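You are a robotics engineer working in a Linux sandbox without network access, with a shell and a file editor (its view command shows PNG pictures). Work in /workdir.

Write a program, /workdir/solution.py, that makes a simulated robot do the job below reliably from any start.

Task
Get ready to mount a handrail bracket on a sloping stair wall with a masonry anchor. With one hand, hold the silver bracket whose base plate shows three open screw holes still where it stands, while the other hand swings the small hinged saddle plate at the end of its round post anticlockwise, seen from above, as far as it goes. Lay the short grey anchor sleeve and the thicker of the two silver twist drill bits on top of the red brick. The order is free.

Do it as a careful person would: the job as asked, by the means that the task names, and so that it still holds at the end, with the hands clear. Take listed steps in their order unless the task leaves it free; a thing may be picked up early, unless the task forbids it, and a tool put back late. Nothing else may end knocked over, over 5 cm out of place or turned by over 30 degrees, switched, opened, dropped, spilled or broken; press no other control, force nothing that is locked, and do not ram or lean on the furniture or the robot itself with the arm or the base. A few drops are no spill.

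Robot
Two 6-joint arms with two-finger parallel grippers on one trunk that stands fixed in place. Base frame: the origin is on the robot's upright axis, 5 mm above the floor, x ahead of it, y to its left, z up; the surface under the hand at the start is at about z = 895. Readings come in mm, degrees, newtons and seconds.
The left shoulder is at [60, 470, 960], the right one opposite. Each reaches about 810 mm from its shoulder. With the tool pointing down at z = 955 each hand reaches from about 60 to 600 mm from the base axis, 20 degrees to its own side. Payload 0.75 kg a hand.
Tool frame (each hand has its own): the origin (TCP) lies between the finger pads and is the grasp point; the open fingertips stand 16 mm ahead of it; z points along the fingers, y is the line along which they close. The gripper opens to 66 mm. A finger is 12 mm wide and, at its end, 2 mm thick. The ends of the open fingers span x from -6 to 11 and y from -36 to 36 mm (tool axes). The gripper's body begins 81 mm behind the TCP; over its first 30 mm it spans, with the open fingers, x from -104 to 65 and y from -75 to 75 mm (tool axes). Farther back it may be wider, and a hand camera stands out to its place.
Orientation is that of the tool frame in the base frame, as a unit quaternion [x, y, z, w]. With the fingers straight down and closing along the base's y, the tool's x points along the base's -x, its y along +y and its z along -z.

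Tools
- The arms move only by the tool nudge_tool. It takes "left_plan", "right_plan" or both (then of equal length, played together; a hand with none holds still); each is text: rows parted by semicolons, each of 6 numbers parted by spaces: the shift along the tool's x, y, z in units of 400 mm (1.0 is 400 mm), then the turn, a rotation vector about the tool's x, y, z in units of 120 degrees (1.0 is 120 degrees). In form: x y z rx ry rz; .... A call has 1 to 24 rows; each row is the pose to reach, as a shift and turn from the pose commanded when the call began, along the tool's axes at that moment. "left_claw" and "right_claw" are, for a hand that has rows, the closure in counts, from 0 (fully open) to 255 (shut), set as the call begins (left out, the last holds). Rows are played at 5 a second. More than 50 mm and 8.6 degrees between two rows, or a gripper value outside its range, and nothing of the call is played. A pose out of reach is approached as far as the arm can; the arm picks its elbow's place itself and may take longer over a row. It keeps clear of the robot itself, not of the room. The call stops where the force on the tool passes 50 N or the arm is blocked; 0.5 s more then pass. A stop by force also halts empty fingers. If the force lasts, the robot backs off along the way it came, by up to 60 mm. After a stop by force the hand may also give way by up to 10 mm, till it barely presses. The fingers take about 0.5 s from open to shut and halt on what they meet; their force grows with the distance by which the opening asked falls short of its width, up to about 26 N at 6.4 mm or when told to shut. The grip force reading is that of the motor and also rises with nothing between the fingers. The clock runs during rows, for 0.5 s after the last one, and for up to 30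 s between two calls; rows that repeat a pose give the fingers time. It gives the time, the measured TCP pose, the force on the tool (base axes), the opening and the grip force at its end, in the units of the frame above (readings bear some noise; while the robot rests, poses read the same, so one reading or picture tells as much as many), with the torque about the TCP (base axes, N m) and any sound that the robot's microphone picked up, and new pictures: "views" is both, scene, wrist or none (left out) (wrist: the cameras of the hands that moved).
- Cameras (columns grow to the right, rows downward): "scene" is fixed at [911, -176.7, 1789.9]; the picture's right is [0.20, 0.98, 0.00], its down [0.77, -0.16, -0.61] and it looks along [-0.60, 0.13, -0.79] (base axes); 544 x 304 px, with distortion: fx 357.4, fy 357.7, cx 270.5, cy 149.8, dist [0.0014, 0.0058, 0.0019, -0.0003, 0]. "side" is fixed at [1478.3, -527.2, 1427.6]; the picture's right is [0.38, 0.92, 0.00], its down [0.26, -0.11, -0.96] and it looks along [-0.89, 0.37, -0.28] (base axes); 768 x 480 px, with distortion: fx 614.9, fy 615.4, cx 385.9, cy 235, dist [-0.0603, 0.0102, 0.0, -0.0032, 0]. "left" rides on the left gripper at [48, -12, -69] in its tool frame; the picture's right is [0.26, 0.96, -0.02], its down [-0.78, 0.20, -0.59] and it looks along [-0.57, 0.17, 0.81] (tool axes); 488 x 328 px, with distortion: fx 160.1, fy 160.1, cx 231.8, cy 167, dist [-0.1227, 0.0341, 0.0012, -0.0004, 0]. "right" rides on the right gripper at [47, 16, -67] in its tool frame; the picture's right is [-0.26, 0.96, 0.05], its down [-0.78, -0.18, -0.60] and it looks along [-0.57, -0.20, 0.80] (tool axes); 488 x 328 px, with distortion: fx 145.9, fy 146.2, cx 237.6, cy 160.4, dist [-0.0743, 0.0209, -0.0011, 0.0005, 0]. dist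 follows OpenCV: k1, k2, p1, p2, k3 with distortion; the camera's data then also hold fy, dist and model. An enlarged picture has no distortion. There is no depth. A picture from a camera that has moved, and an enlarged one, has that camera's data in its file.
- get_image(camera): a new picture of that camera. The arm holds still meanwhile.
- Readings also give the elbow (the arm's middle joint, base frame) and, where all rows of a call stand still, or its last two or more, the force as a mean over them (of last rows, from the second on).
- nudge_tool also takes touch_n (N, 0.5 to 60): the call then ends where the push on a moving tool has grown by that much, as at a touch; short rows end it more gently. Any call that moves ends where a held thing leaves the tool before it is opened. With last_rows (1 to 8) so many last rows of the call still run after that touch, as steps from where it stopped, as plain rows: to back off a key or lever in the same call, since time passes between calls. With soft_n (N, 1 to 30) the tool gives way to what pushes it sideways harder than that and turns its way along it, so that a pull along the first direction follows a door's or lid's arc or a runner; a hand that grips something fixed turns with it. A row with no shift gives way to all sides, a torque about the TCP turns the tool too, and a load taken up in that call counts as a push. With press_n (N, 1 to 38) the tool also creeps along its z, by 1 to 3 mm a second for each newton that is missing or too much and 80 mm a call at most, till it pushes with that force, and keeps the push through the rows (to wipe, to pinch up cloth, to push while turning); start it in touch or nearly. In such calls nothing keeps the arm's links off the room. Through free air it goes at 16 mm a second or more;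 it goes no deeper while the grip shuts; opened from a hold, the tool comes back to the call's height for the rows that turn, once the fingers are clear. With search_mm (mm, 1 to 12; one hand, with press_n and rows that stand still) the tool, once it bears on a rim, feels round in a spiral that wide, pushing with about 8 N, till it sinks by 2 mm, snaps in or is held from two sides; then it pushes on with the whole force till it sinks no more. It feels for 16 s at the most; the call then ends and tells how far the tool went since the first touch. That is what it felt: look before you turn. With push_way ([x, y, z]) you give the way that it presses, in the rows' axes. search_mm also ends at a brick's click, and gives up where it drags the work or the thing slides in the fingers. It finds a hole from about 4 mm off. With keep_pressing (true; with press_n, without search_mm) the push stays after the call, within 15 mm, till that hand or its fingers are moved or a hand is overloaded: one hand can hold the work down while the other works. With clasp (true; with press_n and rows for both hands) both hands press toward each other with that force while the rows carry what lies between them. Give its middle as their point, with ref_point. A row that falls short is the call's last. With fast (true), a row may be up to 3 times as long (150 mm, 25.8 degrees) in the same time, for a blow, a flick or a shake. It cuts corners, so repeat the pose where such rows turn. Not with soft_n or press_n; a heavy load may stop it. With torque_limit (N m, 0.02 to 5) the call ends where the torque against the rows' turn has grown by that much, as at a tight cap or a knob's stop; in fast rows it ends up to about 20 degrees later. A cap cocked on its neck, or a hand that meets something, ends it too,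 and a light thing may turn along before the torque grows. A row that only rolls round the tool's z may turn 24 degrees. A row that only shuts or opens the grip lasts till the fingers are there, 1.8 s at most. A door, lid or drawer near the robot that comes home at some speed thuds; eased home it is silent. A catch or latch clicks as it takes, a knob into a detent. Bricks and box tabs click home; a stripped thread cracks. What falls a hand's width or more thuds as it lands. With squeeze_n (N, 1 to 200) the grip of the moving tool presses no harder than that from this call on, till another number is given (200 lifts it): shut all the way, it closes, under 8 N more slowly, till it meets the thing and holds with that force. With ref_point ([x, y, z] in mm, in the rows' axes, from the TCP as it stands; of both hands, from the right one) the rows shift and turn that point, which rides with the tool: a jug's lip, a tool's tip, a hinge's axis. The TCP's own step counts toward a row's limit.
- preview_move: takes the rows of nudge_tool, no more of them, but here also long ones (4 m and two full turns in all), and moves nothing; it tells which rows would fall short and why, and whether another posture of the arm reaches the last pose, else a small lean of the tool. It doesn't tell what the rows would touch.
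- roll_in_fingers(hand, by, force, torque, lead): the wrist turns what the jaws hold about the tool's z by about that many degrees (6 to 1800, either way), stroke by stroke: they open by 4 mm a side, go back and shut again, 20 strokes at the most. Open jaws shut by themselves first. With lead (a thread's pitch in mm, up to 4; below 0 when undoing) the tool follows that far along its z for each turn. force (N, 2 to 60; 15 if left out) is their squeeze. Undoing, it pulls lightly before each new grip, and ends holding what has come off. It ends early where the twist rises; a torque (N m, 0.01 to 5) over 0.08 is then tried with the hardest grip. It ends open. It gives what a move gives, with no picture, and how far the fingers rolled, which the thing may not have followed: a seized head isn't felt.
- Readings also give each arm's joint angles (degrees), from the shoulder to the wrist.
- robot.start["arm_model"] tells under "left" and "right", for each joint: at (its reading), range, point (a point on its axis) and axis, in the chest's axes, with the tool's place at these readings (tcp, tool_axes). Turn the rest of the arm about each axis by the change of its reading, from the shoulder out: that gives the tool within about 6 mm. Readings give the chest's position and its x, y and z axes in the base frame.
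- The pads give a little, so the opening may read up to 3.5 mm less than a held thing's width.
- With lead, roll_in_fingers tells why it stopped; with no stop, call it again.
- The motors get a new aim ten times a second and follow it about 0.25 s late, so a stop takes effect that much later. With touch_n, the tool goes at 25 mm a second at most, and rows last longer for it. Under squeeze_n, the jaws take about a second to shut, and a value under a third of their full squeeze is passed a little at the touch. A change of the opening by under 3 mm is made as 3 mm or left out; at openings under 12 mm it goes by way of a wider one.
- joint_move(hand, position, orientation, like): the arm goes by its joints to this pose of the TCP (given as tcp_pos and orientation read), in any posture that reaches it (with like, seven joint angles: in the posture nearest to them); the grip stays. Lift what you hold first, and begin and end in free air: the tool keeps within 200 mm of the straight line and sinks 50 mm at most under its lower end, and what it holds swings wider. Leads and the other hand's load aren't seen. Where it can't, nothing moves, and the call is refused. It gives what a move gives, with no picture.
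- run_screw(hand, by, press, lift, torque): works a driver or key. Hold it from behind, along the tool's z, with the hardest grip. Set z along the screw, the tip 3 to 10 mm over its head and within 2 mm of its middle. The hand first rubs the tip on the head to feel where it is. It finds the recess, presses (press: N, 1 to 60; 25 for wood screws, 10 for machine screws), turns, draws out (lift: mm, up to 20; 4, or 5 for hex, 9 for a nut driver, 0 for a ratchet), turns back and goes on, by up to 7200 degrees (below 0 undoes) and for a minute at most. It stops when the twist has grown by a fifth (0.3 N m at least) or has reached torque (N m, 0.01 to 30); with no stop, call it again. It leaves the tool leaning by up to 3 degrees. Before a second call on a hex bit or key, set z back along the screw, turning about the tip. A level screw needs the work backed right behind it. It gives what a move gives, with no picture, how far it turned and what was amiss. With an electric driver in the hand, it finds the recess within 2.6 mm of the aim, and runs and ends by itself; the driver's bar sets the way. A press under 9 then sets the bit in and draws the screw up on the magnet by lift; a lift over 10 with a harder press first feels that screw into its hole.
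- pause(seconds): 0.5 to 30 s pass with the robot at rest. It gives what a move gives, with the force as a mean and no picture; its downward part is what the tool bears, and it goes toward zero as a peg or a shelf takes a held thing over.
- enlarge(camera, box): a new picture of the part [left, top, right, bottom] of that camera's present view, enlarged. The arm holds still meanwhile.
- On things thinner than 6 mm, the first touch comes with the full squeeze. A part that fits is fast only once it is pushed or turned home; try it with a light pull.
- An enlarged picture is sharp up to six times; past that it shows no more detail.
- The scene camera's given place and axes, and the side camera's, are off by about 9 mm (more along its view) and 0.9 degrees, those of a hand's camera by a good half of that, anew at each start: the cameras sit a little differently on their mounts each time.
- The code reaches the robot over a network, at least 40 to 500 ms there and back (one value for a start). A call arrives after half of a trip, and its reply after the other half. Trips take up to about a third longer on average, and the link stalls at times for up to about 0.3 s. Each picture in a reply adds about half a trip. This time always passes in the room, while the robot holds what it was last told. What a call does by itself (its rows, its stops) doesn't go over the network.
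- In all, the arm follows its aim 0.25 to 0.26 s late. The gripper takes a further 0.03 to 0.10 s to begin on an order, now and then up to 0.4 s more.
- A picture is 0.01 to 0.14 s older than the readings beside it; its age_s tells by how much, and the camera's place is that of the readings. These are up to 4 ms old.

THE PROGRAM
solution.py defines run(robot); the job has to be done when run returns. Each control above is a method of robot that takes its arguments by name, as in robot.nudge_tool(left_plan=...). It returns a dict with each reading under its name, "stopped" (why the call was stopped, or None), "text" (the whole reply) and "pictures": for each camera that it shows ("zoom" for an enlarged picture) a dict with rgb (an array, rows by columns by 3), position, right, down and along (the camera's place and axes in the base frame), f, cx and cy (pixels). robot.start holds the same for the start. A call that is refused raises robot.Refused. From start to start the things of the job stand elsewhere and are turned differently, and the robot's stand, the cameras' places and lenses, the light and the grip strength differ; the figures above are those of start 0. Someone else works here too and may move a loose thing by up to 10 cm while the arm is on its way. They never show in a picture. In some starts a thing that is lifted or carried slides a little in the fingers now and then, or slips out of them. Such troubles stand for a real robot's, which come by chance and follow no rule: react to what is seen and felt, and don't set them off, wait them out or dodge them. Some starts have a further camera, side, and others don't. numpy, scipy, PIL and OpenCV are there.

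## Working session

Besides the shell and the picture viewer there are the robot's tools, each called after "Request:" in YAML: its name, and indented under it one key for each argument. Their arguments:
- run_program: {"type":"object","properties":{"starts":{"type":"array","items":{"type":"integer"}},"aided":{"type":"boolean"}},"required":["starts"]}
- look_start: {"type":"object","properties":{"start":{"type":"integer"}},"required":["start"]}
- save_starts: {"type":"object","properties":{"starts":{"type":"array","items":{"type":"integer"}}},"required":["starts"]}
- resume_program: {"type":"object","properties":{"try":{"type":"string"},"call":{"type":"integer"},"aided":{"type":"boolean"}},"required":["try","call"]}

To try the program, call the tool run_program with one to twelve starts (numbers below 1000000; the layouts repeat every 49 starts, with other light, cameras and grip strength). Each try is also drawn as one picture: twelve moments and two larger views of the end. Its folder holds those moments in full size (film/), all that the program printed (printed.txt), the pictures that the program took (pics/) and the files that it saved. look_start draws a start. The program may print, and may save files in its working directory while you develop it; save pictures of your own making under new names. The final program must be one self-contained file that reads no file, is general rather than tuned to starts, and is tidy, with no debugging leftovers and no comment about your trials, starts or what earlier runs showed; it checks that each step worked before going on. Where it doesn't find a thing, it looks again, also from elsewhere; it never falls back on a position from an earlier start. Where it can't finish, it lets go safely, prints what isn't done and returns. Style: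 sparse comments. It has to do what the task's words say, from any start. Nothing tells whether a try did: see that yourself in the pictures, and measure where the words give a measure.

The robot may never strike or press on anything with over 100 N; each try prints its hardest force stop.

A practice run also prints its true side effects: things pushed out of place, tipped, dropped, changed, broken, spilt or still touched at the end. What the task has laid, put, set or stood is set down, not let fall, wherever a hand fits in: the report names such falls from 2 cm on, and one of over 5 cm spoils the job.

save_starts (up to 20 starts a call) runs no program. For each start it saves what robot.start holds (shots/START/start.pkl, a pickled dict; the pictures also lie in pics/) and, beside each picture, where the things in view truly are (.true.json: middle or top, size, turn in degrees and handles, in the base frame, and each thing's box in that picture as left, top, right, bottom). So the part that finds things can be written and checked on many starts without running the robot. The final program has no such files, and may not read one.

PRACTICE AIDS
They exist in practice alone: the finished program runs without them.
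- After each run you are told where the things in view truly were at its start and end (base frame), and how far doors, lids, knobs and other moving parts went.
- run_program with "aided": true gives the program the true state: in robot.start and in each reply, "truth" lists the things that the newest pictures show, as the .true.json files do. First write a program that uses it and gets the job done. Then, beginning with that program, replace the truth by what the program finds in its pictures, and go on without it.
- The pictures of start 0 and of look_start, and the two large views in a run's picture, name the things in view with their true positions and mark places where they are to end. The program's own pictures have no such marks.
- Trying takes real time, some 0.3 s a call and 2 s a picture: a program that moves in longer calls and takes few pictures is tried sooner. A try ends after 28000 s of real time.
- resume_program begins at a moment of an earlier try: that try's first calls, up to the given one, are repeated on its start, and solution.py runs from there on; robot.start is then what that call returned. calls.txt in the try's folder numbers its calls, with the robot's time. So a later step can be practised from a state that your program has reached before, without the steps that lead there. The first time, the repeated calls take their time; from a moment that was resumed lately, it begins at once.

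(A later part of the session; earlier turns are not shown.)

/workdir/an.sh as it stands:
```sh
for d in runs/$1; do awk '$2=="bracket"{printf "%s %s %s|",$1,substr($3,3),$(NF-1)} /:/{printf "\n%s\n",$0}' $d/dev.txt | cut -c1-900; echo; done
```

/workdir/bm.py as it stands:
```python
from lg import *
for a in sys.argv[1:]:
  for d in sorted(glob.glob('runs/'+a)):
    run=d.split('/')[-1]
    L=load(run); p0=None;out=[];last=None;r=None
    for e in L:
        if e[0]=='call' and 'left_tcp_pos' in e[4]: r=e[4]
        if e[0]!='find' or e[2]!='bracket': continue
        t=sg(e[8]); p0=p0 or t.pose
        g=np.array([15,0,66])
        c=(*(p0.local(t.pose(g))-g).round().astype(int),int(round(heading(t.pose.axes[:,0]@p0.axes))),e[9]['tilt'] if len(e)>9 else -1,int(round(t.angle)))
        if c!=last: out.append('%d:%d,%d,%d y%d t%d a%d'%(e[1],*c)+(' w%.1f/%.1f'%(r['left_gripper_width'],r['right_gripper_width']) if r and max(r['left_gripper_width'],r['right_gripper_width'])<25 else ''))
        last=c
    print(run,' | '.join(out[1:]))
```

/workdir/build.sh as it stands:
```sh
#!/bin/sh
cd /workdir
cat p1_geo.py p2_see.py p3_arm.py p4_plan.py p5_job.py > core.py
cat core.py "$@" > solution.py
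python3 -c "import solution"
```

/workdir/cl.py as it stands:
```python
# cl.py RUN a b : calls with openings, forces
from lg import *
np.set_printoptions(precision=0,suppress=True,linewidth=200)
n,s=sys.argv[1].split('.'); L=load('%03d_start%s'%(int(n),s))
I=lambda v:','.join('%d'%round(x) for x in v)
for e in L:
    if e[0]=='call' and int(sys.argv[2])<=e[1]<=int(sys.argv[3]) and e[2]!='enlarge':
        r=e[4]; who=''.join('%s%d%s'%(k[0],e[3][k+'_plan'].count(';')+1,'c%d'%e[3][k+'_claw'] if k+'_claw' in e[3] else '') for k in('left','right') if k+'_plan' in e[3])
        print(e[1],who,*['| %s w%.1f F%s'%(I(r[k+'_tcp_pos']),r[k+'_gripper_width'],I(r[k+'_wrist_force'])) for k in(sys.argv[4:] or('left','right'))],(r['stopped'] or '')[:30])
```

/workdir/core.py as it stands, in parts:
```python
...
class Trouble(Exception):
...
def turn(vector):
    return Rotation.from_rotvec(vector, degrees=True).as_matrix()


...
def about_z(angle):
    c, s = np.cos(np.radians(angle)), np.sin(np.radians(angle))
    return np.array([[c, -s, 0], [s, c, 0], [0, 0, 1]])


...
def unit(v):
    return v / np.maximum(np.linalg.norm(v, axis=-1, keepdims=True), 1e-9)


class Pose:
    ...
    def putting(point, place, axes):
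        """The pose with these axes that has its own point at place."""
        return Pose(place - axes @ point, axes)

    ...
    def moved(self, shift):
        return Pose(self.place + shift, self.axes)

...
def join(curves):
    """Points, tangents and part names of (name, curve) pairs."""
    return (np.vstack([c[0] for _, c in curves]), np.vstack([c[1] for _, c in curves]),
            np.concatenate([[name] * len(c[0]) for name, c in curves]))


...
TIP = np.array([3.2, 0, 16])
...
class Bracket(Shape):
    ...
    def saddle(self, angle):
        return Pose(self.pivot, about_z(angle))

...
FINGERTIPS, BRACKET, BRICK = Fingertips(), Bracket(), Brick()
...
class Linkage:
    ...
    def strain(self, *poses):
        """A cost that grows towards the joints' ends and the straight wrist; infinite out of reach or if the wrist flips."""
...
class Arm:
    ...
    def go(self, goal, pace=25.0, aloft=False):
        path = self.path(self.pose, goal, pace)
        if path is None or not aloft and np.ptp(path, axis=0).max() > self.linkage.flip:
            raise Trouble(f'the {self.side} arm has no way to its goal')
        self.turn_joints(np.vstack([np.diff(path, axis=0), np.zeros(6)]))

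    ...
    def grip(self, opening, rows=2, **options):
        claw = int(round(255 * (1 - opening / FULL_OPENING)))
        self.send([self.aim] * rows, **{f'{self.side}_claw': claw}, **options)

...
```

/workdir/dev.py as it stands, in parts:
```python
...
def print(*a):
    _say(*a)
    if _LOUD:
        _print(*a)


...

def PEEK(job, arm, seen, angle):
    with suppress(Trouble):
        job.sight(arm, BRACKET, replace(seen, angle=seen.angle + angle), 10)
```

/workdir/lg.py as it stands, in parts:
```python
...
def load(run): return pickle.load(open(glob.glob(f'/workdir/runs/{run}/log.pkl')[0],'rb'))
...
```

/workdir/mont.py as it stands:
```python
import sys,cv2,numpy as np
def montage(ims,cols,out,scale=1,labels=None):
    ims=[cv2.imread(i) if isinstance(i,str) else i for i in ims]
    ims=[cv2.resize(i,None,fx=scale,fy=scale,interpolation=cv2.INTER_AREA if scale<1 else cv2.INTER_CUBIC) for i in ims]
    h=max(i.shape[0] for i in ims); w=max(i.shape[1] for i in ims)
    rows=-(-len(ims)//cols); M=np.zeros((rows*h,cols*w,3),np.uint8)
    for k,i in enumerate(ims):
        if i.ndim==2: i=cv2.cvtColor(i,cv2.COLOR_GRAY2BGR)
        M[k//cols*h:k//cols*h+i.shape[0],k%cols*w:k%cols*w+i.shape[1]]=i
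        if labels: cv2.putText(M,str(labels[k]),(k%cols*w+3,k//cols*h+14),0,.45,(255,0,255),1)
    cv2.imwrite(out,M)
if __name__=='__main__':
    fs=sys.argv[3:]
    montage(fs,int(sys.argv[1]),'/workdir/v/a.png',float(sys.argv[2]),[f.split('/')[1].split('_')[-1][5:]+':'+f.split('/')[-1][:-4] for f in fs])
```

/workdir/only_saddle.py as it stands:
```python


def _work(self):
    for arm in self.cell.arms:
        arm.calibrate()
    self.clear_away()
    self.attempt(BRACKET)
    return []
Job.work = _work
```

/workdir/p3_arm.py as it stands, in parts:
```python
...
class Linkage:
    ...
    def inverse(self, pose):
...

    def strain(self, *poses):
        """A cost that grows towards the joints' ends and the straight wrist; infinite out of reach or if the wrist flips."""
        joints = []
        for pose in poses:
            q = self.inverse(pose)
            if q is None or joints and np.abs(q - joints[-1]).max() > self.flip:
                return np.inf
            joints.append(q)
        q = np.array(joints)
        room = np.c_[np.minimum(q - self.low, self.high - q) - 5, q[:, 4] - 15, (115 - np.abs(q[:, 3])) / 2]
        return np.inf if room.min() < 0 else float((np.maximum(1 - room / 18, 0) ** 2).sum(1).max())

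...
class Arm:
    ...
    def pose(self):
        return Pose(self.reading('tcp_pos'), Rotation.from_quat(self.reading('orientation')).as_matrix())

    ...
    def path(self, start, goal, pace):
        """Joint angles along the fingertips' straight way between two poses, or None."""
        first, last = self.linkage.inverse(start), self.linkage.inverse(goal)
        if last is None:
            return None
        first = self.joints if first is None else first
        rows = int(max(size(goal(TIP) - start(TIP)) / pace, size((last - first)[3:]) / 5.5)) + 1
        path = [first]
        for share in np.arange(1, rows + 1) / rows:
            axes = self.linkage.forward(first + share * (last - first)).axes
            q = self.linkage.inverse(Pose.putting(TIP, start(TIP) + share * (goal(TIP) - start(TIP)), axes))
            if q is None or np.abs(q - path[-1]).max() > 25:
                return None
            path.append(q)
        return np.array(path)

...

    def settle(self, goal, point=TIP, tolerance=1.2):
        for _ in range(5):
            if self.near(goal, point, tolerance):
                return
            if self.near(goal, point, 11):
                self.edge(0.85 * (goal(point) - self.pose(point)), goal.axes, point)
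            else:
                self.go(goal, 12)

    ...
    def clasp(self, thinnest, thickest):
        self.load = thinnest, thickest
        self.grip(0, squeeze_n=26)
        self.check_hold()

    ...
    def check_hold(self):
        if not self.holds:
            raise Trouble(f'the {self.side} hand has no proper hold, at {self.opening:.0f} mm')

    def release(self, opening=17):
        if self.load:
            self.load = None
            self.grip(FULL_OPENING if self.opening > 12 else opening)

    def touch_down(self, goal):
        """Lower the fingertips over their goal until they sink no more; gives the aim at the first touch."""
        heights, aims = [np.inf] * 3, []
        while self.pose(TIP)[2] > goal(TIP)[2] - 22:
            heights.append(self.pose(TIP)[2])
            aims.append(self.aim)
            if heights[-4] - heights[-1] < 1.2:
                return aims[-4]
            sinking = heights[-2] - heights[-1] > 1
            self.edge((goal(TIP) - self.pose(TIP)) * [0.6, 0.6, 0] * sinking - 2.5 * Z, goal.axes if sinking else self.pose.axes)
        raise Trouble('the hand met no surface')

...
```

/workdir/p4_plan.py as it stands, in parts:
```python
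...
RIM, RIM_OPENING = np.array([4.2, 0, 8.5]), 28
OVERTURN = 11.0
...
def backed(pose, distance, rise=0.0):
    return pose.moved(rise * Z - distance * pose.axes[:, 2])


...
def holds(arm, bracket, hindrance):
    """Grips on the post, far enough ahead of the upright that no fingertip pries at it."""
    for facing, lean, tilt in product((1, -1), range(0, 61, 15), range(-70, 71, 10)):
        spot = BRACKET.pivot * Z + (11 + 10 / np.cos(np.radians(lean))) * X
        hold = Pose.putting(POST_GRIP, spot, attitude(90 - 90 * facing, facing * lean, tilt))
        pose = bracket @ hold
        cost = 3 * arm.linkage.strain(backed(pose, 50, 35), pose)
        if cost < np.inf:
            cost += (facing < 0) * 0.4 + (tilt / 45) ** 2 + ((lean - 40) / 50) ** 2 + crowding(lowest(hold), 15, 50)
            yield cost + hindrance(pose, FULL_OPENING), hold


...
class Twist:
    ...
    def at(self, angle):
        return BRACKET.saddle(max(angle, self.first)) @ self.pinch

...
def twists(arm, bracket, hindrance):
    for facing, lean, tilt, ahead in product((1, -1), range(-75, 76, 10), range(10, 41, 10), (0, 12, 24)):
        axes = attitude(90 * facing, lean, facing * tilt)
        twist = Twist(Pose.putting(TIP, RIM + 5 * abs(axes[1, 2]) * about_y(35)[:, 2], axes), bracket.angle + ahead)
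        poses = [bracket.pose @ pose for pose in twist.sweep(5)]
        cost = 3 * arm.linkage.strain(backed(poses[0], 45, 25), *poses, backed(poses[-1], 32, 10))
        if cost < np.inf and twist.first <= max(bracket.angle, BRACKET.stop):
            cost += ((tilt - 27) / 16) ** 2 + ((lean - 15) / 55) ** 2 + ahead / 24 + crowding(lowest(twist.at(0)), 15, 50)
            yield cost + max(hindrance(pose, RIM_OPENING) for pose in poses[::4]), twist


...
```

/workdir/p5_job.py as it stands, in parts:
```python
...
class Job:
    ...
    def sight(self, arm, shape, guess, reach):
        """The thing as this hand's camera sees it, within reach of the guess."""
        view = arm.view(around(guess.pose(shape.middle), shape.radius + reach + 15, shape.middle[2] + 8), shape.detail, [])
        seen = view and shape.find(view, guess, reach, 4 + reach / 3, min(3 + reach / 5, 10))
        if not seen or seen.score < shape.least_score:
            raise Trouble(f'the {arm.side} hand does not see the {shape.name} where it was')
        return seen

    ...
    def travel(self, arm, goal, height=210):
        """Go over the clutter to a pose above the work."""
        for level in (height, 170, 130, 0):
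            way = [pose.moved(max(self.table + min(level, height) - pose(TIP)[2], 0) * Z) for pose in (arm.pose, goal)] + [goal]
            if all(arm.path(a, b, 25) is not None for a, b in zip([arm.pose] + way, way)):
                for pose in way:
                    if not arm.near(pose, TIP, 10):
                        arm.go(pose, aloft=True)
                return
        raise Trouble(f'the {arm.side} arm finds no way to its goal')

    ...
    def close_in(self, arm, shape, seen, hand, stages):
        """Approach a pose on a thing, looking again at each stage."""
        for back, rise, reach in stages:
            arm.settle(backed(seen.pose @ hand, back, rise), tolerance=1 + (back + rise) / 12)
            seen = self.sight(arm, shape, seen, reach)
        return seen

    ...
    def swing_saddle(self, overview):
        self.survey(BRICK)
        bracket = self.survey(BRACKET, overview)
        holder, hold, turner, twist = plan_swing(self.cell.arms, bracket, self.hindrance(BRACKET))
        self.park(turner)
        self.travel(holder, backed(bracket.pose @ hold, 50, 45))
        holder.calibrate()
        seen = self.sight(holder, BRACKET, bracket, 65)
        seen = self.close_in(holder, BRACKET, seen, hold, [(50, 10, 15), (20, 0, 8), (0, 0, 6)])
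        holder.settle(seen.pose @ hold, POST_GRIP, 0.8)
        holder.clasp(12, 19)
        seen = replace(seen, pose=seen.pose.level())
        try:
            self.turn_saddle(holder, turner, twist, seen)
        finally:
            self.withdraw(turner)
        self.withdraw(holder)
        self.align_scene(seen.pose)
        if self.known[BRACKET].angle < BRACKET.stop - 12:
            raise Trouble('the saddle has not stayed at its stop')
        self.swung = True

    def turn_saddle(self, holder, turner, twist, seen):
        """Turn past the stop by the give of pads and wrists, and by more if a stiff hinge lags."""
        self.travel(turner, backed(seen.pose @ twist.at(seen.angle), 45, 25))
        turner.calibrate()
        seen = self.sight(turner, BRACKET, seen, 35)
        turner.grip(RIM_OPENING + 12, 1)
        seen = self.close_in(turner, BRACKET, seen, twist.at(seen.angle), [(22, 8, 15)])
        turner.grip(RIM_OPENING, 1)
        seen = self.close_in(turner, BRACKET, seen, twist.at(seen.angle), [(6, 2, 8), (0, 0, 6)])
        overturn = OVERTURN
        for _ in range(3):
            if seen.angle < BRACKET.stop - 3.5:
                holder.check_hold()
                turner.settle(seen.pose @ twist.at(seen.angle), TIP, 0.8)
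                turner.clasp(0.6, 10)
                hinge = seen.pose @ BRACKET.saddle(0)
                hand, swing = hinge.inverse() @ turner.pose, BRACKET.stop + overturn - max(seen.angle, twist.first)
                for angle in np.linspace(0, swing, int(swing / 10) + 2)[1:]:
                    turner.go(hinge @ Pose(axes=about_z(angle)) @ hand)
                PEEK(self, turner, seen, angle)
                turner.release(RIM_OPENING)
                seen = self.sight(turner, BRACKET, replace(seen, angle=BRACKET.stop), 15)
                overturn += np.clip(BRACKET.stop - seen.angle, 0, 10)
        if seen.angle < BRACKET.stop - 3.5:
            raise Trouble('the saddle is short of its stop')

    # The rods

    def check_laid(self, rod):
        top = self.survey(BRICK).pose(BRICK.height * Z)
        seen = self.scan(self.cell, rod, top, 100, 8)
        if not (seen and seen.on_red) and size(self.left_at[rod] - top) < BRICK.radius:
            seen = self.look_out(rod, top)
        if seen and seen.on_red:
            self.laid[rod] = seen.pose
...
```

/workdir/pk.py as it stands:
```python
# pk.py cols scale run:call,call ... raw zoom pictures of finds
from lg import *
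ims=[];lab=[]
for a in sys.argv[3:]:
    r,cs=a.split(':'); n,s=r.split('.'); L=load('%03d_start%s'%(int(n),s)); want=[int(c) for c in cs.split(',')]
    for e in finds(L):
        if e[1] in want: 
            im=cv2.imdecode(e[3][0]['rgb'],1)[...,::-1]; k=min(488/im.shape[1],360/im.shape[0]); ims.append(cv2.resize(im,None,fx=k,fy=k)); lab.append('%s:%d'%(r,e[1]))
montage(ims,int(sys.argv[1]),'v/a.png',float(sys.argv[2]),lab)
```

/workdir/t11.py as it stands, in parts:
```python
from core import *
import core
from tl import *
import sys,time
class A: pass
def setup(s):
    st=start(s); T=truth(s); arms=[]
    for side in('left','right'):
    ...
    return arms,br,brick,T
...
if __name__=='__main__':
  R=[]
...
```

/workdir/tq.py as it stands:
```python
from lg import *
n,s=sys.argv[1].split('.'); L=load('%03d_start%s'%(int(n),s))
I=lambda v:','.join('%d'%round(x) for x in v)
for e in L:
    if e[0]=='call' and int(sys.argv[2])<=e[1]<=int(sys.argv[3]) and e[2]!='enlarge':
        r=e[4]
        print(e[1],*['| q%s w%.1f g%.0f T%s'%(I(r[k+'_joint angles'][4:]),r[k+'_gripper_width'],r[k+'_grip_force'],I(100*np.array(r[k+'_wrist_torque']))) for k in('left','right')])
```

```bash
cd /workdir && python3 cl.py 14.11 42 62; python3 cl.py 14.36 17 27 right; python3 tq.py 14.36 19 25 | cut -d'|' -f3; python3 pk.py 4 .8 14.11:23,42,51,53 14.34:19,24 14.36:20,24 14.3:29,39,49,51
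```

```text
43 l1 | 443,166,983 w27.9 F4,-2,7 | 378,186,971 w13.5 F-4,-15,1 
44 l1 | 441,166,980 w27.9 F5,-2,5 | 378,186,971 w13.5 F-5,-15,1 
45 l1 | 441,167,979 w27.9 F-20,6,-2 | 378,186,971 w13.5 F-5,-15,1 
46 l1 | 442,167,980 w27.9 F-21,6,-3 | 378,186,971 w13.5 F-4,-15,1 
47 l2c255 | 443,170,978 w2.0 F-9,5,0 | 378,186,971 w13.3 F-4,-14,2 
48 l3 | 441,170,977 w1.8 F19,-5,0 | 379,185,971 w13.3 F-3,-13,3 
49 l3 | 437,172,977 w1.7 F20,-4,0 | 379,185,971 w13.3 F-3,-12,2 
50 l3 | 434,174,978 w2.0 F18,-4,0 | 378,185,971 w13.3 F-3,-13,3 
52 l2c147 | 434,174,978 w27.9 F-7,2,-2 | 378,185,971 w13.3 F-3,-11,2 
54 l4 | 437,168,986 w27.9 F-18,6,-2 | 378,185,971 w13.3 F-4,-12,2 
55 l1 | 439,168,983 w27.9 F-18,7,-2 | 378,185,971 w13.3 F-3,-12,2 
56 l1 | 439,167,981 w27.9 F-8,3,1 | 378,185,971 w13.3 F-3,-12,2 
57 l2c255 | 439,167,981 w1.2 F-12,5,0 | 378,186,971 w13.1 F1,3,5 
58 l3 | 439,168,980 w1.6 F20,-4,1 | 379,185,970 w13.1 F1,3,6 
59 l3 | 435,170,981 w2.5 F20,-4,-1 | 376,186,971 w13.1 F0,2,4 
60 l3 | 430,168,985 w0.0 F-8,3,-3 | 375,187,971 w13.1 F2,8,2 stopped in row 3 (left hand): 
61 l2c189 | 427,165,986 w16.4 F-3,-1,1 | 379,185,970 w13.0 F-1,-11,-1 
62 l5 | 426,191,1012 w17.0 F-1,-2,-10 | 378,185,970 w13.0 F-3,-12,-2 
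18 l3 | 253,-326,1209 w65.9 F-7,-6,-13 
19 l1 | 253,-326,1209 w65.9 F-7,-7,-13 
21 l2c255 | 253,-326,1209 w65.9 F-6,-7,-14 
22 r21 | 421,99,1105 w65.9 F-11,-16,-4 
23 r8 | 420,100,1026 w65.9 F3,2,6 
25 r1c100 | 420,100,1025 w40.0 F3,1,4 
26 r8 | 419,103,1099 w40.0 F0,0,-8 
27 r21 | 246,-329,1219 w40.0 F2,4,-3 
 q0,119,0 w65.9 g0 T22,-24,-5
 q0,119,0 w65.9 g0 T22,-23,-5
 q44,36,-28 w65.9 g0 T-27,11,24
 q67,26,-53 w65.9 g0 T-15,7,35
 q66,25,-53 w40.0 g0 T0,17,34
```

View /workdir/v/a.png

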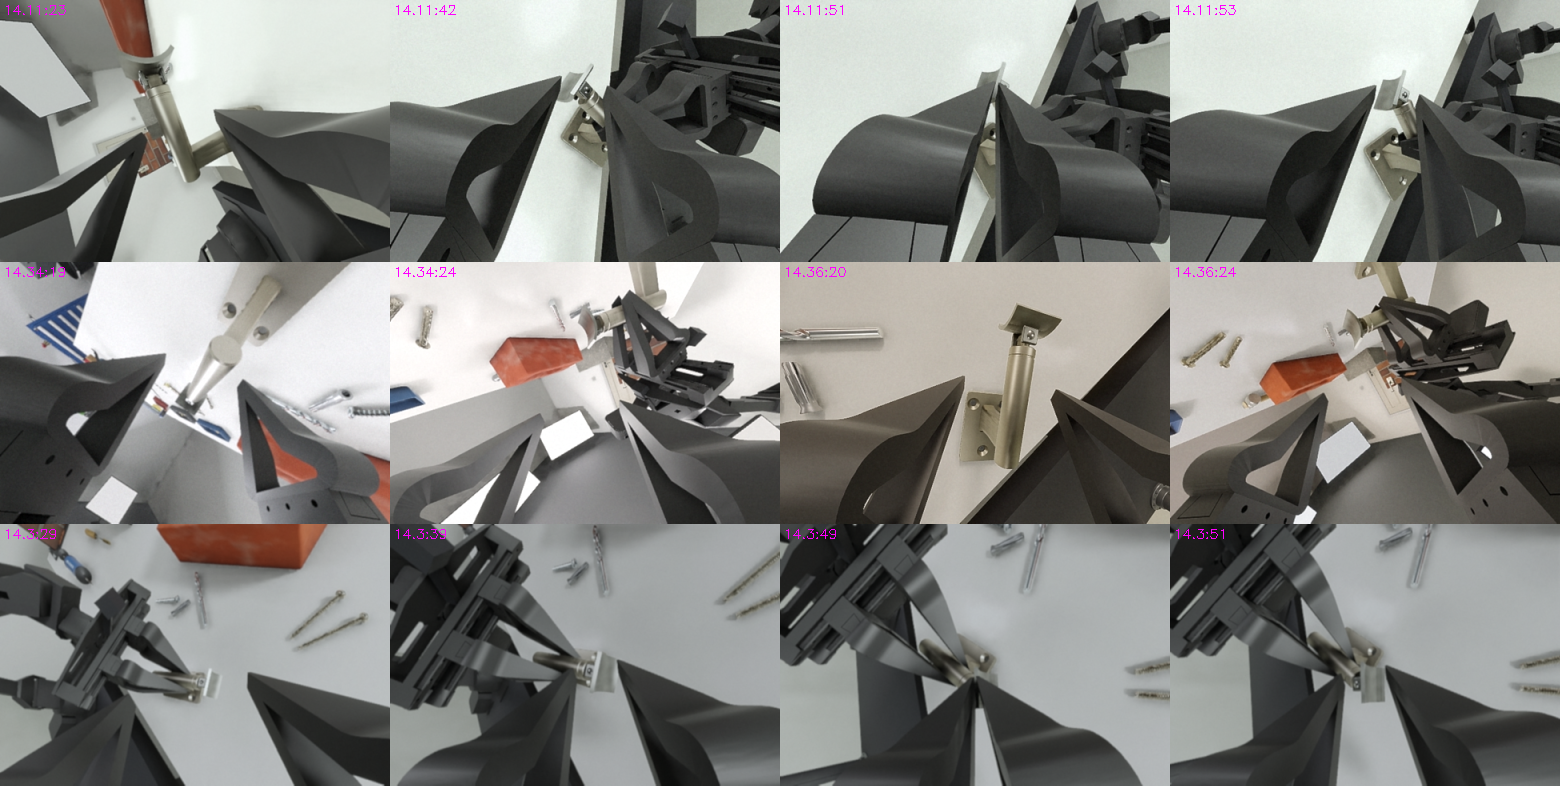

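```bash
cd /workdir && python3 - <<'E'
s=open('p4_plan.py').read()
s=s.replace("product((1, -1), range(-75, 76, 10), range(10, 41, 10), (0, 12, 24))","product((1, -1), range(-35, 66, 10), (20, 30, 40), (0, 12, 24))")
s=s.replace("((lean - 15) / 55) ** 2 + ahead","((lean - 20) / 50) ** 2 + ahead")
s=s.replace("product((1, -1), range(0, 61, 15), range(-70, 71, 10))","product((1, -1), range(-12, 61, 12), range(-66, 67, 6))")
s=s.replace("cost += (facing < 0) * 0.4 + (tilt / 45) ** 2","cost += (min(facing * lean, 0) / 28) ** 2 + (tilt / 45) ** 2")
s=s.replace("arm.linkage.strain(backed(pose, 50, 35), pose)","arm.linkage.strain(backed(pose, 50, 45), backed(pose, 30, 20), pose)")
open('p4_plan.py','w').write(s)
s=open('p5_job.py').read()
s=s.replace("[(50, 10, 15), (20, 0, 8), (0, 0, 6)]","[(34, 16, 15), (12, 2, 8), (0, 0, 6)]")
s=s.replace('''                PEEK(self, turner, seen, angle)
''','')
s=s.replace('''                overturn += np''','''                PEEK(self, holder, turner, seen)
                return
                overturn += np''')
open('p5_job.py','w').write(s)
s=open('dev.py').read()
s=s[:s.index("def PEEK")]+'''def PEEK(job, holder, turner, seen):
    start = turner.pose
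    for back, rise, opening in ((14, 8, 44), (35, 20, 66)):
        with suppress(Trouble):
            turner.go(backed(start, back, rise), 10)
            turner.grip(opening, 1)
            job.sight(turner, BRACKET, seen, 15)
        with suppress(Trouble):
            job.sight(holder, BRACKET, seen, 30)
'''
open('dev.py','w').write(s)
E
./build.sh dev.py only_saddle.py;  OMP_NUM_THREADS=1 python3 t11.py
```

```text
202:23 c1.8 l-18/36 +0 f1 t40 l-5 | 206:16 c2.6 l-48/24 +0 f-1 t40 l35 | 209:19 c1.4 l-24/36 +0 f1 t40 l5 | 210:9 c1.9 l-30/36 +12 f1 t40 l5 | 222:32 c2.0 l-42/36 +12 f1 t30 l15 | 227:18 c1.8 l-24/48 +0 f1 t30 l15 1s | 228:21 c1.0 l0/48 +0 f1 t30 l35 | 230:30 c1.4 l0/48 +0 f-1 t40 l-5 | 231:5 c1.2 l0/48 +0 f-1 t30 l-15 | 236:27 c1.7 l-6/48 +0 f-1 t30 l-15 | 238:7 c1.1 l6/48 +0 f1 t30 l25 | 243:20 c1.2 l0/48 +12 f1 t30 l35 | 243:37 c1.4 l-30/36 +0 f1 t40 l15 | 250:2 c1.1 l6/48 +0 f1 t30 l25 | 260:31 c1.5 l0/48 +0 f-1 t30 l-25 | 260:6 c1.8 l-12/48 +0 f-1 t40 l-5 | 262:0 c1.2 l0/48 +0 f-1 t30 l-15 | 265:13 c1.5 l0/48 +0 f-1 t30 l-25 | 267:12 c1.5 l0/48 +0 f-1 t30 l-25 | 267:25 c1.2 l0/48 +0 f-1 t30 l-15 | 273:26 c1.5 l0/48 +0 f-1 t30 l-25 | 273:8 c1.2 l0/48 +0 f-1 t30 l-15 | 274:10 c1.2 l0/48 +0 f-1 t30 l-15 | 275:17 c1.9 l0/48 +0 f-1 t30 l-35 | 276:14 c1.5 l0/48 +0 f-1 t30 l-25 | 276:22 c1.5 l0/48 +0 f-1 t30 l-25 | 281:15 c1.5 l6/48 +0 f-1 t30 l-25 | 282:28 c1.5 l6/48 +0 f-1 t30 l-25 | 285:4 c1.6 l6/48 +0 f-1 t30 l-25 | 295:29 c2.1 l24/36 +12 f-1 t30 l-35 | 301:3 c2.7 l12/36 +24 f1 t30 l55 | 306:1 c2.1 l36/36 +12 f1 t40 l45 | 311:36 c9.0 r-66/0 +24 f-1 t20 l45 | 318:34 c6.0 r-66/12 +24 f-1 t20 l45 | 322:33 c5.6 r-60/24 +24 f-1 t30 l55 | 324:38 cinf None | 326:35 c4.4 r-60/24 +24 f-1 t30 l45 | 333:11 c5.3 r-60/12 +24 f-1 t30 l35 | 333:24 c5.2 r-54/24 +24 f-1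 t30 l45
```

Request:
run_program:
  starts: [34,36,29,13]
  aided: true

```text
start 34: the program ran to its end; ended at 89 s after 61 calls; force stops 0; side effects: none; picture: runs/015_start34/film.png
truly, at the start (base frame, mm): bare handrail bracket middle [374.0, 144.0, 930.0], turned -132.0 degrees; bracket saddle middle [424.0, 100.0, 959.0], turned to -0.0 degrees (shut -40.0, open 40.0); lead anchor middle [468.0, 210.0, 898.0], turned -111.0 degrees; brick middle [610.0, 235.0, 925.0], turned -86.0 degrees; thick masonry bit middle [498.0, 186.0, 897.0], turned -27.0 degrees; pointed pan-head screw middle [459.0, 255.0, 897.0], turned 30.0 degrees; machine screw middle [553.0, 9.0, 897.0], turned 70.0 degrees; concrete screw middle [561.0, -94.0, 897.0], turned -66.0 degrees; concrete screw middle [563.0, -102.0, 897.0], turned -62.0 degrees; concrete screw middle [563.0, -112.0, 897.0], turned -58.0 degrees; machine screw middle [558.0, 33.0, 897.0], turned 88.0 degrees; thin masonry bit middle [575.0, -214.0, 895.0], turned -58.0 degrees; bracket cover plate middle [671.0, -77.0, 896.0], turned 11.0 degrees; drill speed slider middle [498.0, -434.0, 1136.0], slid to 0.0 (shut 0.0, open 12.0); hammer drill middle [505.0, -431.0, 1034.0], turned 112.0 degrees; drill direction switch middle [519.0, -426.0, 1073.0], slid to -0.0 (shut -5.0, open 5.0)
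truly, at the end (base frame, mm): bare handrail bracket middle [381.0, 149.0, 930.0], turned -134.0 degrees; bracket saddle middle [431.0, 106.0, 959.0], turned to 38.6 degrees (shut -40.0, open 40.0); lead anchor middle [468.0, 210.0, 898.0], turned -111.0 degrees; brick middle [610.0, 235.0, 925.0], turned -86.0 degrees; thick masonry bit middle [498.0, 186.0, 897.0], turned -27.0 degrees; drill speed slider middle [498.0, -434.0, 1136.0], slid to 0.0 (shut 0.0, open 12.0); hammer drill middle [505.0, -431.0, 1034.0], turned 112.0 degrees; drill direction switch middle [519.0, -426.0, 1073.0], slid to -0.0 (shut -5.0, open 5.0); drill mode collar middle [558.0, -410.0, 1103.0], turned to 45.0 degrees (shut 0.0, open 90.0); drill trigger middle [536.0, -419.0, 1055.0], slid to -0.0 (shut 0.0, open 8.0); drill chuck middle [588.0, -397.0, 1103.0], turned to 0.0 degrees (shut 0.0, open 150.0); pointed pan-head screw middle [459.0, 255.0, 897.0], turned 30.0 degrees; battery pack middle [526.0, -423.0, 918.0], turned 112.0 degrees
truly, parts that move: bracket saddle turns from -40 (shut) to 40 (open) degrees: -0 at the start, -0 to 38.6 on the way, 38.6 at the end; drill speed slider slides from 0 (shut) to 12 (open) mm: 0 at the start, 0 to 0 on the way, 0 at the end; drill direction switch slides from -5 (shut) to 5 (open) mm: -0 at the start, -0 to -0 on the way, -0 at the end; drill mode collar turns from 0 (shut) to 90 (open) degrees: 45 at the start, 45 to 45 on the way, 45 at the end; drill trigger slides from 0 (shut) to 8 (open) mm: -0 at the start, -0 to -0 on the way, -0 at the end; drill chuck turns from 0 (shut) to 150 (open) degrees: 0 at the start, 0 to 0 on the way, 0 at the end; pack release button turns from 0 (shut) to 12 (open) degrees: -0 at the start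, -0 to -0 on the way, -0 at the end

start 36: the program ran to its end; ended at 37 s after 19 calls; force stops 0; side effects: none; picture: runs/015_start36/film.png
truly, at the start (base frame, mm): bare handrail bracket middle [382.0, 203.0, 932.0], turned -139.0 degrees; bracket saddle middle [425.0, 153.0, 961.0], turned to -0.0 degrees (shut -40.0, open 40.0); lead anchor middle [497.0, 291.0, 899.0], turned -118.0 degrees; brick middle [657.0, 283.0, 927.0], turned 92.0 degrees; thick masonry bit middle [525.0, 264.0, 899.0], turned -34.0 degrees; drill speed slider middle [472.0, -352.0, 1138.0], slid to 0.0 (shut 0.0, open 12.0); hammer drill middle [479.0, -350.0, 1035.0], turned 108.0 degrees; drill direction switch middle [494.0, -345.0, 1075.0], slid to -0.0 (shut -5.0, open 5.0); drill trigger middle [511.0, -340.0, 1057.0], slid to -0.0 (shut 0.0, open 8.0); drill mode collar middle [534.0, -332.0, 1105.0], turned to 45.0 degrees (shut 0.0, open 90.0); safety goggles middle [422.0, -553.0, 929.0], turned 103.0 degrees; drill chuck middle [565.0, -321.0, 1105.0], turned to 0.0 degrees (shut 0.0, open 150.0); pointed pan-head screw middle [494.0, 337.0, 899.0], turned 23.0 degrees; battery pack middle [501.0, -343.0, 920.0], turned 108.0 degrees; pack release button middle [556.0, -324.0, 914.0], turned to -0.0 degrees (shut 0.0, open 12.0); machine screw middle [566.0, 105.0, 899.0], turned 81.0 degrees
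truly, at the end (base frame, mm): bare handrail bracket middle [382.0, 205.0, 932.0], turned -139.0 degrees; bracket saddle middle [426.0, 154.0, 961.0], turned to 0.0 degrees (shut -40.0, open 40.0); lead anchor middle [497.0, 291.0, 899.0], turned -118.0 degrees; brick middle [657.0, 283.0, 927.0], turned 92.0 degrees; thick masonry bit middle [525.0, 264.0, 899.0], turned -34.0 degrees; drill speed slider middle [472.0, -352.0, 1138.0], slid to 0.0 (shut 0.0, open 12.0); hammer drill middle [479.0, -350.0, 1035.0], turned 108.0 degrees; drill direction switch middle [494.0, -345.0, 1075.0], slid to -0.0 (shut -5.0, open 5.0); drill mode collar middle [534.0, -332.0, 1105.0], turned to 45.0 degrees (shut 0.0, open 90.0); drill trigger middle [511.0, -340.0, 1057.0], slid to -0.0 (shut 0.0, open 8.0); drill chuck middle [565.0, -321.0, 1105.0], turned to 0.0 degrees (shut 0.0, open 150.0); battery pack middle [501.0, -343.0, 920.0], turned 108.0 degrees; pointed pan-head screw middle [494.0, 337.0, 899.0], turned 23.0 degrees; safety goggles middle [422.0, -553.0, 929.0], turned 103.0 degrees; pack release button middle [556.0, -324.0, 914.0], turned to -0.0 degrees (shut 0.0, open 12.0)
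truly, parts that move: bracket saddle turns from -40 (shut) to 40 (open) degrees: -0 at the start, -0 to -0 on the way, 0 at the end; drill speed slider slides from 0 (shut) to 12 (open) mm: 0 at the start, 0 to 0 on the way, 0 at the end; drill direction switch slides from -5 (shut) to 5 (open) mm: -0 at the start, -0 to -0 on the way, -0 at the end; drill trigger slides from 0 (shut) to 8 (open) mm: -0 at the start, -0 to -0 on the way, -0 at the end; drill mode collar turns from 0 (shut) to 90 (open) degrees: 45 at the start, 45 to 45 on the way, 45 at the end; drill chuck turns from 0 (shut) to 150 (open) degrees: 0 at the start, 0 to 0 on the way, 0 at the end; pack release button turns from 0 (shut) to 12 (open) degrees: -0 at the start, -0 to -0 on the way, -0 at the end
bracket: the right arm has no way to its goal

start 29: the program ran to its end; ended at 91 s after 56 calls; force stops 0; side effects: none; picture: runs/015_start29/film.png
truly, at the start (base frame, mm): bare handrail bracket middle [333.0, 98.0, 947.0], turned -155.0 degrees; bracket saddle middle [361.0, 37.0, 976.0], turned to -0.0 degrees (shut -40.0, open 40.0); lead anchor middle [474.0, 203.0, 914.0], turned -116.0 degrees; brick middle [635.0, 186.0, 942.0], turned 92.0 degrees; thick masonry bit middle [502.0, 177.0, 913.0], turned -32.0 degrees; pointed pan-head screw middle [469.0, 249.0, 914.0], turned 25.0 degrees; concrete screw middle [540.0, -107.0, 914.0], turned -71.0 degrees; concrete screw middle [541.0, -116.0, 914.0], turned -67.0 degrees; machine screw middle [541.0, -4.0, 913.0], turned 65.0 degrees; concrete screw middle [540.0, -126.0, 914.0], turned -63.0 degrees; machine screw middle [549.0, 19.0, 913.0], turned 83.0 degrees; thin masonry bit middle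 [543.0, -228.0, 912.0], turned -63.0 degrees; drill speed slider middle [460.0, -444.0, 1153.0], slid to 0.0 (shut 0.0, open 12.0); bracket cover plate middle [651.0, -100.0, 913.0], turned 6.0 degrees; hammer drill middle [466.0, -449.0, 1050.0], turned 52.0 degrees
truly, at the end (base frame, mm): bare handrail bracket middle [331.0, 97.0, 947.0], turned -151.0 degrees; bracket saddle middle [365.0, 41.0, 976.0], turned to 30.4 degrees (shut -40.0, open 40.0); lead anchor middle [474.0, 203.0, 914.0], turned -116.0 degrees; brick middle [635.0, 186.0, 942.0], turned 92.0 degrees; thick masonry bit middle [502.0, 177.0, 913.0], turned -32.0 degrees; drill speed slider middle [460.0, -444.0, 1153.0], slid to 0.0 (shut 0.0, open 12.0); hammer drill middle [466.0, -449.0, 1050.0], turned 52.0 degrees; drill trigger middle [493.0, -469.0, 1072.0], slid to -0.0 (shut 0.0, open 8.0); drill mode collar middle [512.0, -484.0, 1120.0], turned to 45.0 degrees (shut 0.0, open 90.0); drill chuck middle [538.0, -504.0, 1120.0], turned to 0.0 degrees (shut 0.0, open 150.0); pointed pan-head screw middle [469.0, 249.0, 914.0], turned 25.0 degrees; battery pack middle [484.0, -463.0, 934.0], turned 52.0 degrees; thin masonry bit middle [543.0, -228.0, 912.0], turned -63.0 degrees
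truly, parts that move: bracket saddle turns from -40 (shut) to 40 (open) degrees: -0 at the start, -0 to 30.4 on the way, 30.4 at the end; drill speed slider slides from 0 (shut) to 12 (open) mm: 0 at the start, 0 to 0 on the way, 0 at the end; drill trigger slides from 0 (shut) to 8 (open) mm: -0 at the start, -0 to -0 on the way, -0 at the end; drill mode collar turns from 0 (shut) to 90 (open) degrees: 45 at the start, 45 to 45 on the way, 45 at the end; drill chuck turns from 0 (shut) to 150 (open) degrees: 0 at the start, 0 to 0 on the way, 0 at the end
bracket: the right arm has no way to its goal

start 13: the program ran to its end; ended at 93 s after 68 calls; force stops 0; side effects: none; picture: runs/015_start13/film.png
truly, at the start (base frame, mm): bare handrail bracket middle [450.0, 65.0, 936.0], turned 175.0 degrees; bracket saddle middle [445.0, -1.0, 965.0], turned to -0.0 degrees (shut -40.0, open 40.0); lead anchor middle [493.0, 184.0, 904.0], turned -110.0 degrees; brick middle [640.0, 179.0, 932.0], turned 96.0 degrees; thick masonry bit middle [524.0, 161.0, 903.0], turned -26.0 degrees; pointed pan-head screw middle [483.0, 229.0, 904.0], turned 32.0 degrees; machine screw middle [583.0, -15.0, 903.0], turned 71.0 degrees; concrete screw middle [594.0, -117.0, 904.0], turned -65.0 degrees; machine screw middle [588.0, 10.0, 903.0], turned 89.0 degrees; concrete screw middle [596.0, -126.0, 904.0], turned -60.0 degrees; concrete screw middle [596.0, -135.0, 904.0], turned -56.0 degrees; thin masonry bit middle [611.0, -237.0, 902.0], turned -57.0 degrees; drill chuck middle [605.0, -371.0, 1109.0], turned to 0.0 degrees (shut 0.0, open 150.0)
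truly, at the end (base frame, mm): bare handrail bracket middle [452.0, 67.0, 936.0], turned 176.0 degrees; bracket saddle middle [451.0, 1.0, 965.0], turned to 40.0 degrees (shut -40.0, open 40.0); lead anchor middle [493.0, 184.0, 904.0], turned -110.0 degrees; brick middle [640.0, 179.0, 932.0], turned 96.0 degrees; thick masonry bit middle [524.0, 161.0, 903.0], turned -26.0 degrees; drill speed slider middle [558.0, -457.0, 1142.0], slid to 0.0 (shut 0.0, open 12.0); hammer drill middle [561.0, -450.0, 1040.0], turned 151.0 degrees; drill mode collar middle [589.0, -400.0, 1109.0], turned to 45.0 degrees (shut 0.0, open 90.0); drill chuck middle [605.0, -371.0, 1109.0], turned to 0.0 degrees (shut 0.0, open 150.0); drill trigger middle [577.0, -421.0, 1062.0], slid to -0.0 (shut 0.0, open 8.0); pointed pan-head screw middle [483.0, 229.0, 904.0], turned 32.0 degrees; battery pack middle [572.0, -430.0, 924.0], turned 151.0 degrees; blow-out pump middle [345.0, 620.0, 920.0], turned -171.0 degrees
truly, parts that move: bracket saddle turns from -40 (shut) to 40 (open) degrees: -0 at the start, -0 to 40 on the way, 40 at the end; drill chuck turns from 0 (shut) to 150 (open) degrees: 0 at the start, 0 to 0 on the way, 0 at the end; drill speed slider slides from 0 (shut) to 12 (open) mm: 0 at the start, 0 to 0 on the way, 0 at the end; drill mode collar turns from 0 (shut) to 90 (open) degrees: 45 at the start, 45 to 45 on the way, 45 at the end; drill direction switch slides from -5 (shut) to 5 (open) mm: -0 at the start, -0 to -0 on the way, -0 at the end; drill trigger slides from 0 (shut) to 8 (open) mm: -0 at the start, -0 to -0 on the way, -0 at the end; pack release button turns from 0 (shut) to 12 (open) degrees: -0 at the start, -0 to -0 on the way, -0 at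 the end
```

```bash
cd /workdir && python3 bm.py '015*'; sh an.sh '015*'
```

```text
015_start13 27:0,0,0 y1 t0 a0 | 52:-3,2,0 y2 t0 a40 | 55:-2,2,0 y1 t0 a40
015_start29 27:0,1,0 y1 t0 a0
015_start34 27:1,3,3 y-1 t1 a0 | 44:1,1,3 y0 t6 a39 | 61:2,6,0 y-2 t0 a39
015_start36 16:-2,1,0 y0 t0 a0
7 .70 a-2/-0|11 .76 a1/-0|14 .83 a2/-0|16 .83 a2/-0|20 .83 a1/-0|27 .73 a1/0|31 .68 a0/0|35 .68 a1/0|38 .66 a1/0|52 .66 a39/40|55 .70 a39/40|56 .71 a39/40|59 .76 a39/40|60 .72 a40/40|68 .70 a41/40|

9 .66 a2/-0|13 .78 a0/-0|15 .81 a1/-0|18 .79 a2/-0|23 .79 a1/-0|27 .67 a0/0|30 .61 a0/0|34 .65 a1/0|37 .67 a1/0|
bracket: the right arm has no way to its goal

9 .72 a1/-0|12 .69 a3/-0|14 .68 a-5/-0|17 .66 a29/-0|19 .73 a6/-0|27 .60 a1/0|31 .65 a1/0|34 .67 a2/0|37 .63 a0/0|44 .66 a45/39|47 .64 a38/39|48 .56 a49/39|51 .63 a39/39|52 .58 a42/39|61 .65 a39/39|

9 .71 a4/-0|12 .66 a-2/-0|14 .70 a-1/-0|16 .72 a10/0|
bracket: the right arm has no way to its goal
```

```bash
cd /workdir && python3 cl.py 15.36 9 19 right; python3 - <<'E'
from lg import *
for run,a,b in(('015_start36',10,18),('015_start29',40,50),('015_start34',10,24)):
    print(run,*['%d:%s'%(e[1],','.join('%d'%v for v in e[4]['right_joint angles'][3:])) for e in load(run) if e[0]=='call' and a<=e[1]<=b and e[2]!='enlarge'])
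E
grep brack runs/015_start36/dev.txt; python3 pk.py 3 .8 15.36:12,14,16 15.34:14,17,19
```

```text
10 r22 | 341,152,1099 w65.9 F-6,-25,-6 
11 r6 | 337,155,1027 w65.9 F0,7,5 
13 r6 | 374,186,995 w65.9 F-7,-21,1 
15 r4 | 386,201,970 w65.9 F-9,-28,1 
17 r5 | 366,183,980 w65.9 F9,28,-4 
18 r7 | 363,182,1076 w65.9 F-7,-24,-7 
19 r23 | 247,-329,1217 w65.9 F3,4,-3 
015_start36 10:47,-48,47,-35 11:61,-62,37,-16 13:48,-59,33,-20 15:39,-56,33,-23 17:52,-62,32,-16 18:36,-44,43,-38
015_start29 40:73,22,50,21 41:73,23,49,21 42:72,22,50,21 43:72,22,50,21 44:69,29,55,9 45:62,33,64,-1 46:54,35,72,-9 47:43,37,82,-15 48:43,37,82,-14 49:38,36,88,-15 50:75,0,119,0
015_start34 10:62,-53,41,-34 11:72,-70,33,-12 13:74,-87,37,4 15:71,-76,25,-9 16:71,-75,25,-9 18:55,-74,47,-9 20:63,-76,35,-8 21:63,-75,35,-8 22:63,-75,35,-8 23:64,-75,35,-8 24:64,-75,35,-8
  9 bracket s0.71 d[-20  -5   0] y-2 a4/-0 14.1s
 12 bracket s0.66 d[ 5 24  3] y-0 a-2/-0 0.8s
 14 bracket s0.70 d[ 3 23  2] y-1 a-1/-0 0.2s
 16 bracket s0.72 d[ 2 28  0] y1 a10/0 0.4s
bracket: the right arm has no way to its goal
```

View /workdir/v/a.png

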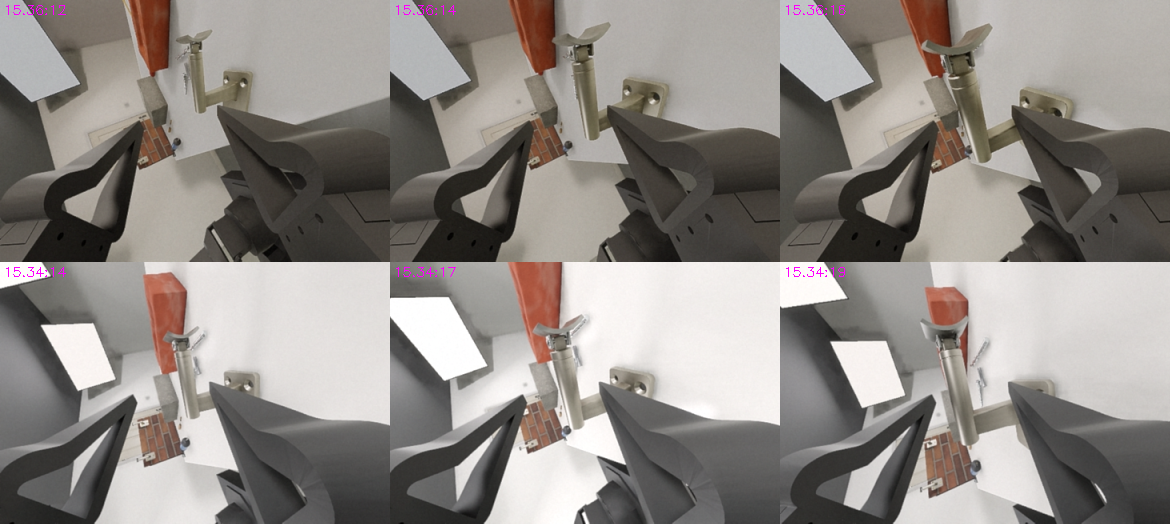

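```bash
cd /workdir && python3 - <<'E'
s=open('p3_arm.py').read()
s=s.replace('''    def strain(self, *poses):''','''    def eased(self, pose):
        """The pose, leant about the fingertips towards the shoulder if that brings it within reach."""
        axis = unit(np.cross(self.shoulder - pose(TIP), pose.axes[:, 2]))
        for angle in range(22):
            leant = Pose.putting(TIP, pose(TIP), turn(angle * axis) @ pose.axes)
            q = self.inverse(leant)
            if q is not None and q[2] > self.straightest + 3:
                return leant
        return pose

    def strain(self, *poses):''')
s=s.replace("first, last = self.linkage.inverse(start), self.linkage.inverse(goal)\n","first, last = self.linkage.inverse(start), self.linkage.inverse(self.linkage.eased(goal))\n")
s=s.replace('''    def settle(self, goal, point=TIP, tolerance=1.2):
''','''    def settle(self, goal, point=TIP, tolerance=1.2):
        goal = self.linkage.eased(goal)
''')
s=s.replace('''        heights, aims = [np.inf] * 3, []
''','''        goal = self.linkage.eased(goal)
        heights, aims = [np.inf] * 3, []
''')
open('p3_arm.py','w').write(s)
s=open('p4_plan.py').read()
s=s.replace("(11 + 10 / np.cos(np.radians(lean))) * X","(11 + 10 / np.cos(np.radians(lean)) + abs(tilt) / 20) * X")
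open('p4_plan.py','w').write(s)
s=open('p5_job.py').read()
s=s.replace("way = [pose.moved(max(self.table + min(level, height) - pose(TIP)[2], 0) * Z) for pose in (arm.pose, goal)] + [goal]\n","aloft = [pose.moved(max(self.table + min(level, height) - pose(TIP)[2], 0) * Z) for pose in (arm.pose, goal)]\n            way = [arm.linkage.eased(pose) for pose in aloft + [goal]]\n")
a=s.index("        turner.grip(RIM_OPENING + 12, 1)"); b=s.index("    # The rods")
s=s[:a]+'''        turner.grip(RIM_OPENING + 16, 1)
        seen = self.close_in(turner, BRACKET, seen, twist.at(seen.angle), [(20, 8, 15)])
        overturn = OVERTURN
        while seen.angle < BRACKET.stop - 3:
            if overturn > OVERTURN + 12:
                raise Trouble('the saddle is short of its stop')
            holder.check_hold()
            turner.grip(RIM_OPENING, 1)
            near = self.close_in(turner, BRACKET, seen, twist.at(seen.angle), [(8, 4, 8), (0, 0, 6)])
            turner.settle(near.pose @ twist.at(seen.angle), TIP, 0.8)
            turner.clasp(0.6, 10)
            hinge = near.pose @ BRACKET.saddle(0)
            hand, swing = hinge.inverse() @ turner.pose, BRACKET.stop + overturn - max(seen.angle, twist.first)
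            for angle in np.linspace(0, swing, int(swing / 10) + 2)[1:]:
                turner.go(hinge @ Pose(axes=about_z(angle)) @ hand)
            turner.release(RIM_OPENING)
            turner.go(backed(turner.pose, 16, 9), 10)
            turner.grip(RIM_OPENING + 16, 1)
            seen = self.sight(turner, BRACKET, replace(near, angle=BRACKET.stop), 15)
            overturn += np.clip(BRACKET.stop - seen.angle, 5, 10)

'''+s[b:]
open('p5_job.py','w').write(s)
s=open('dev.py').read()
open('dev.py','w').write(s[:s.index("def PEEK")])
E
./build.sh dev.py
```

```text
(no output)
```

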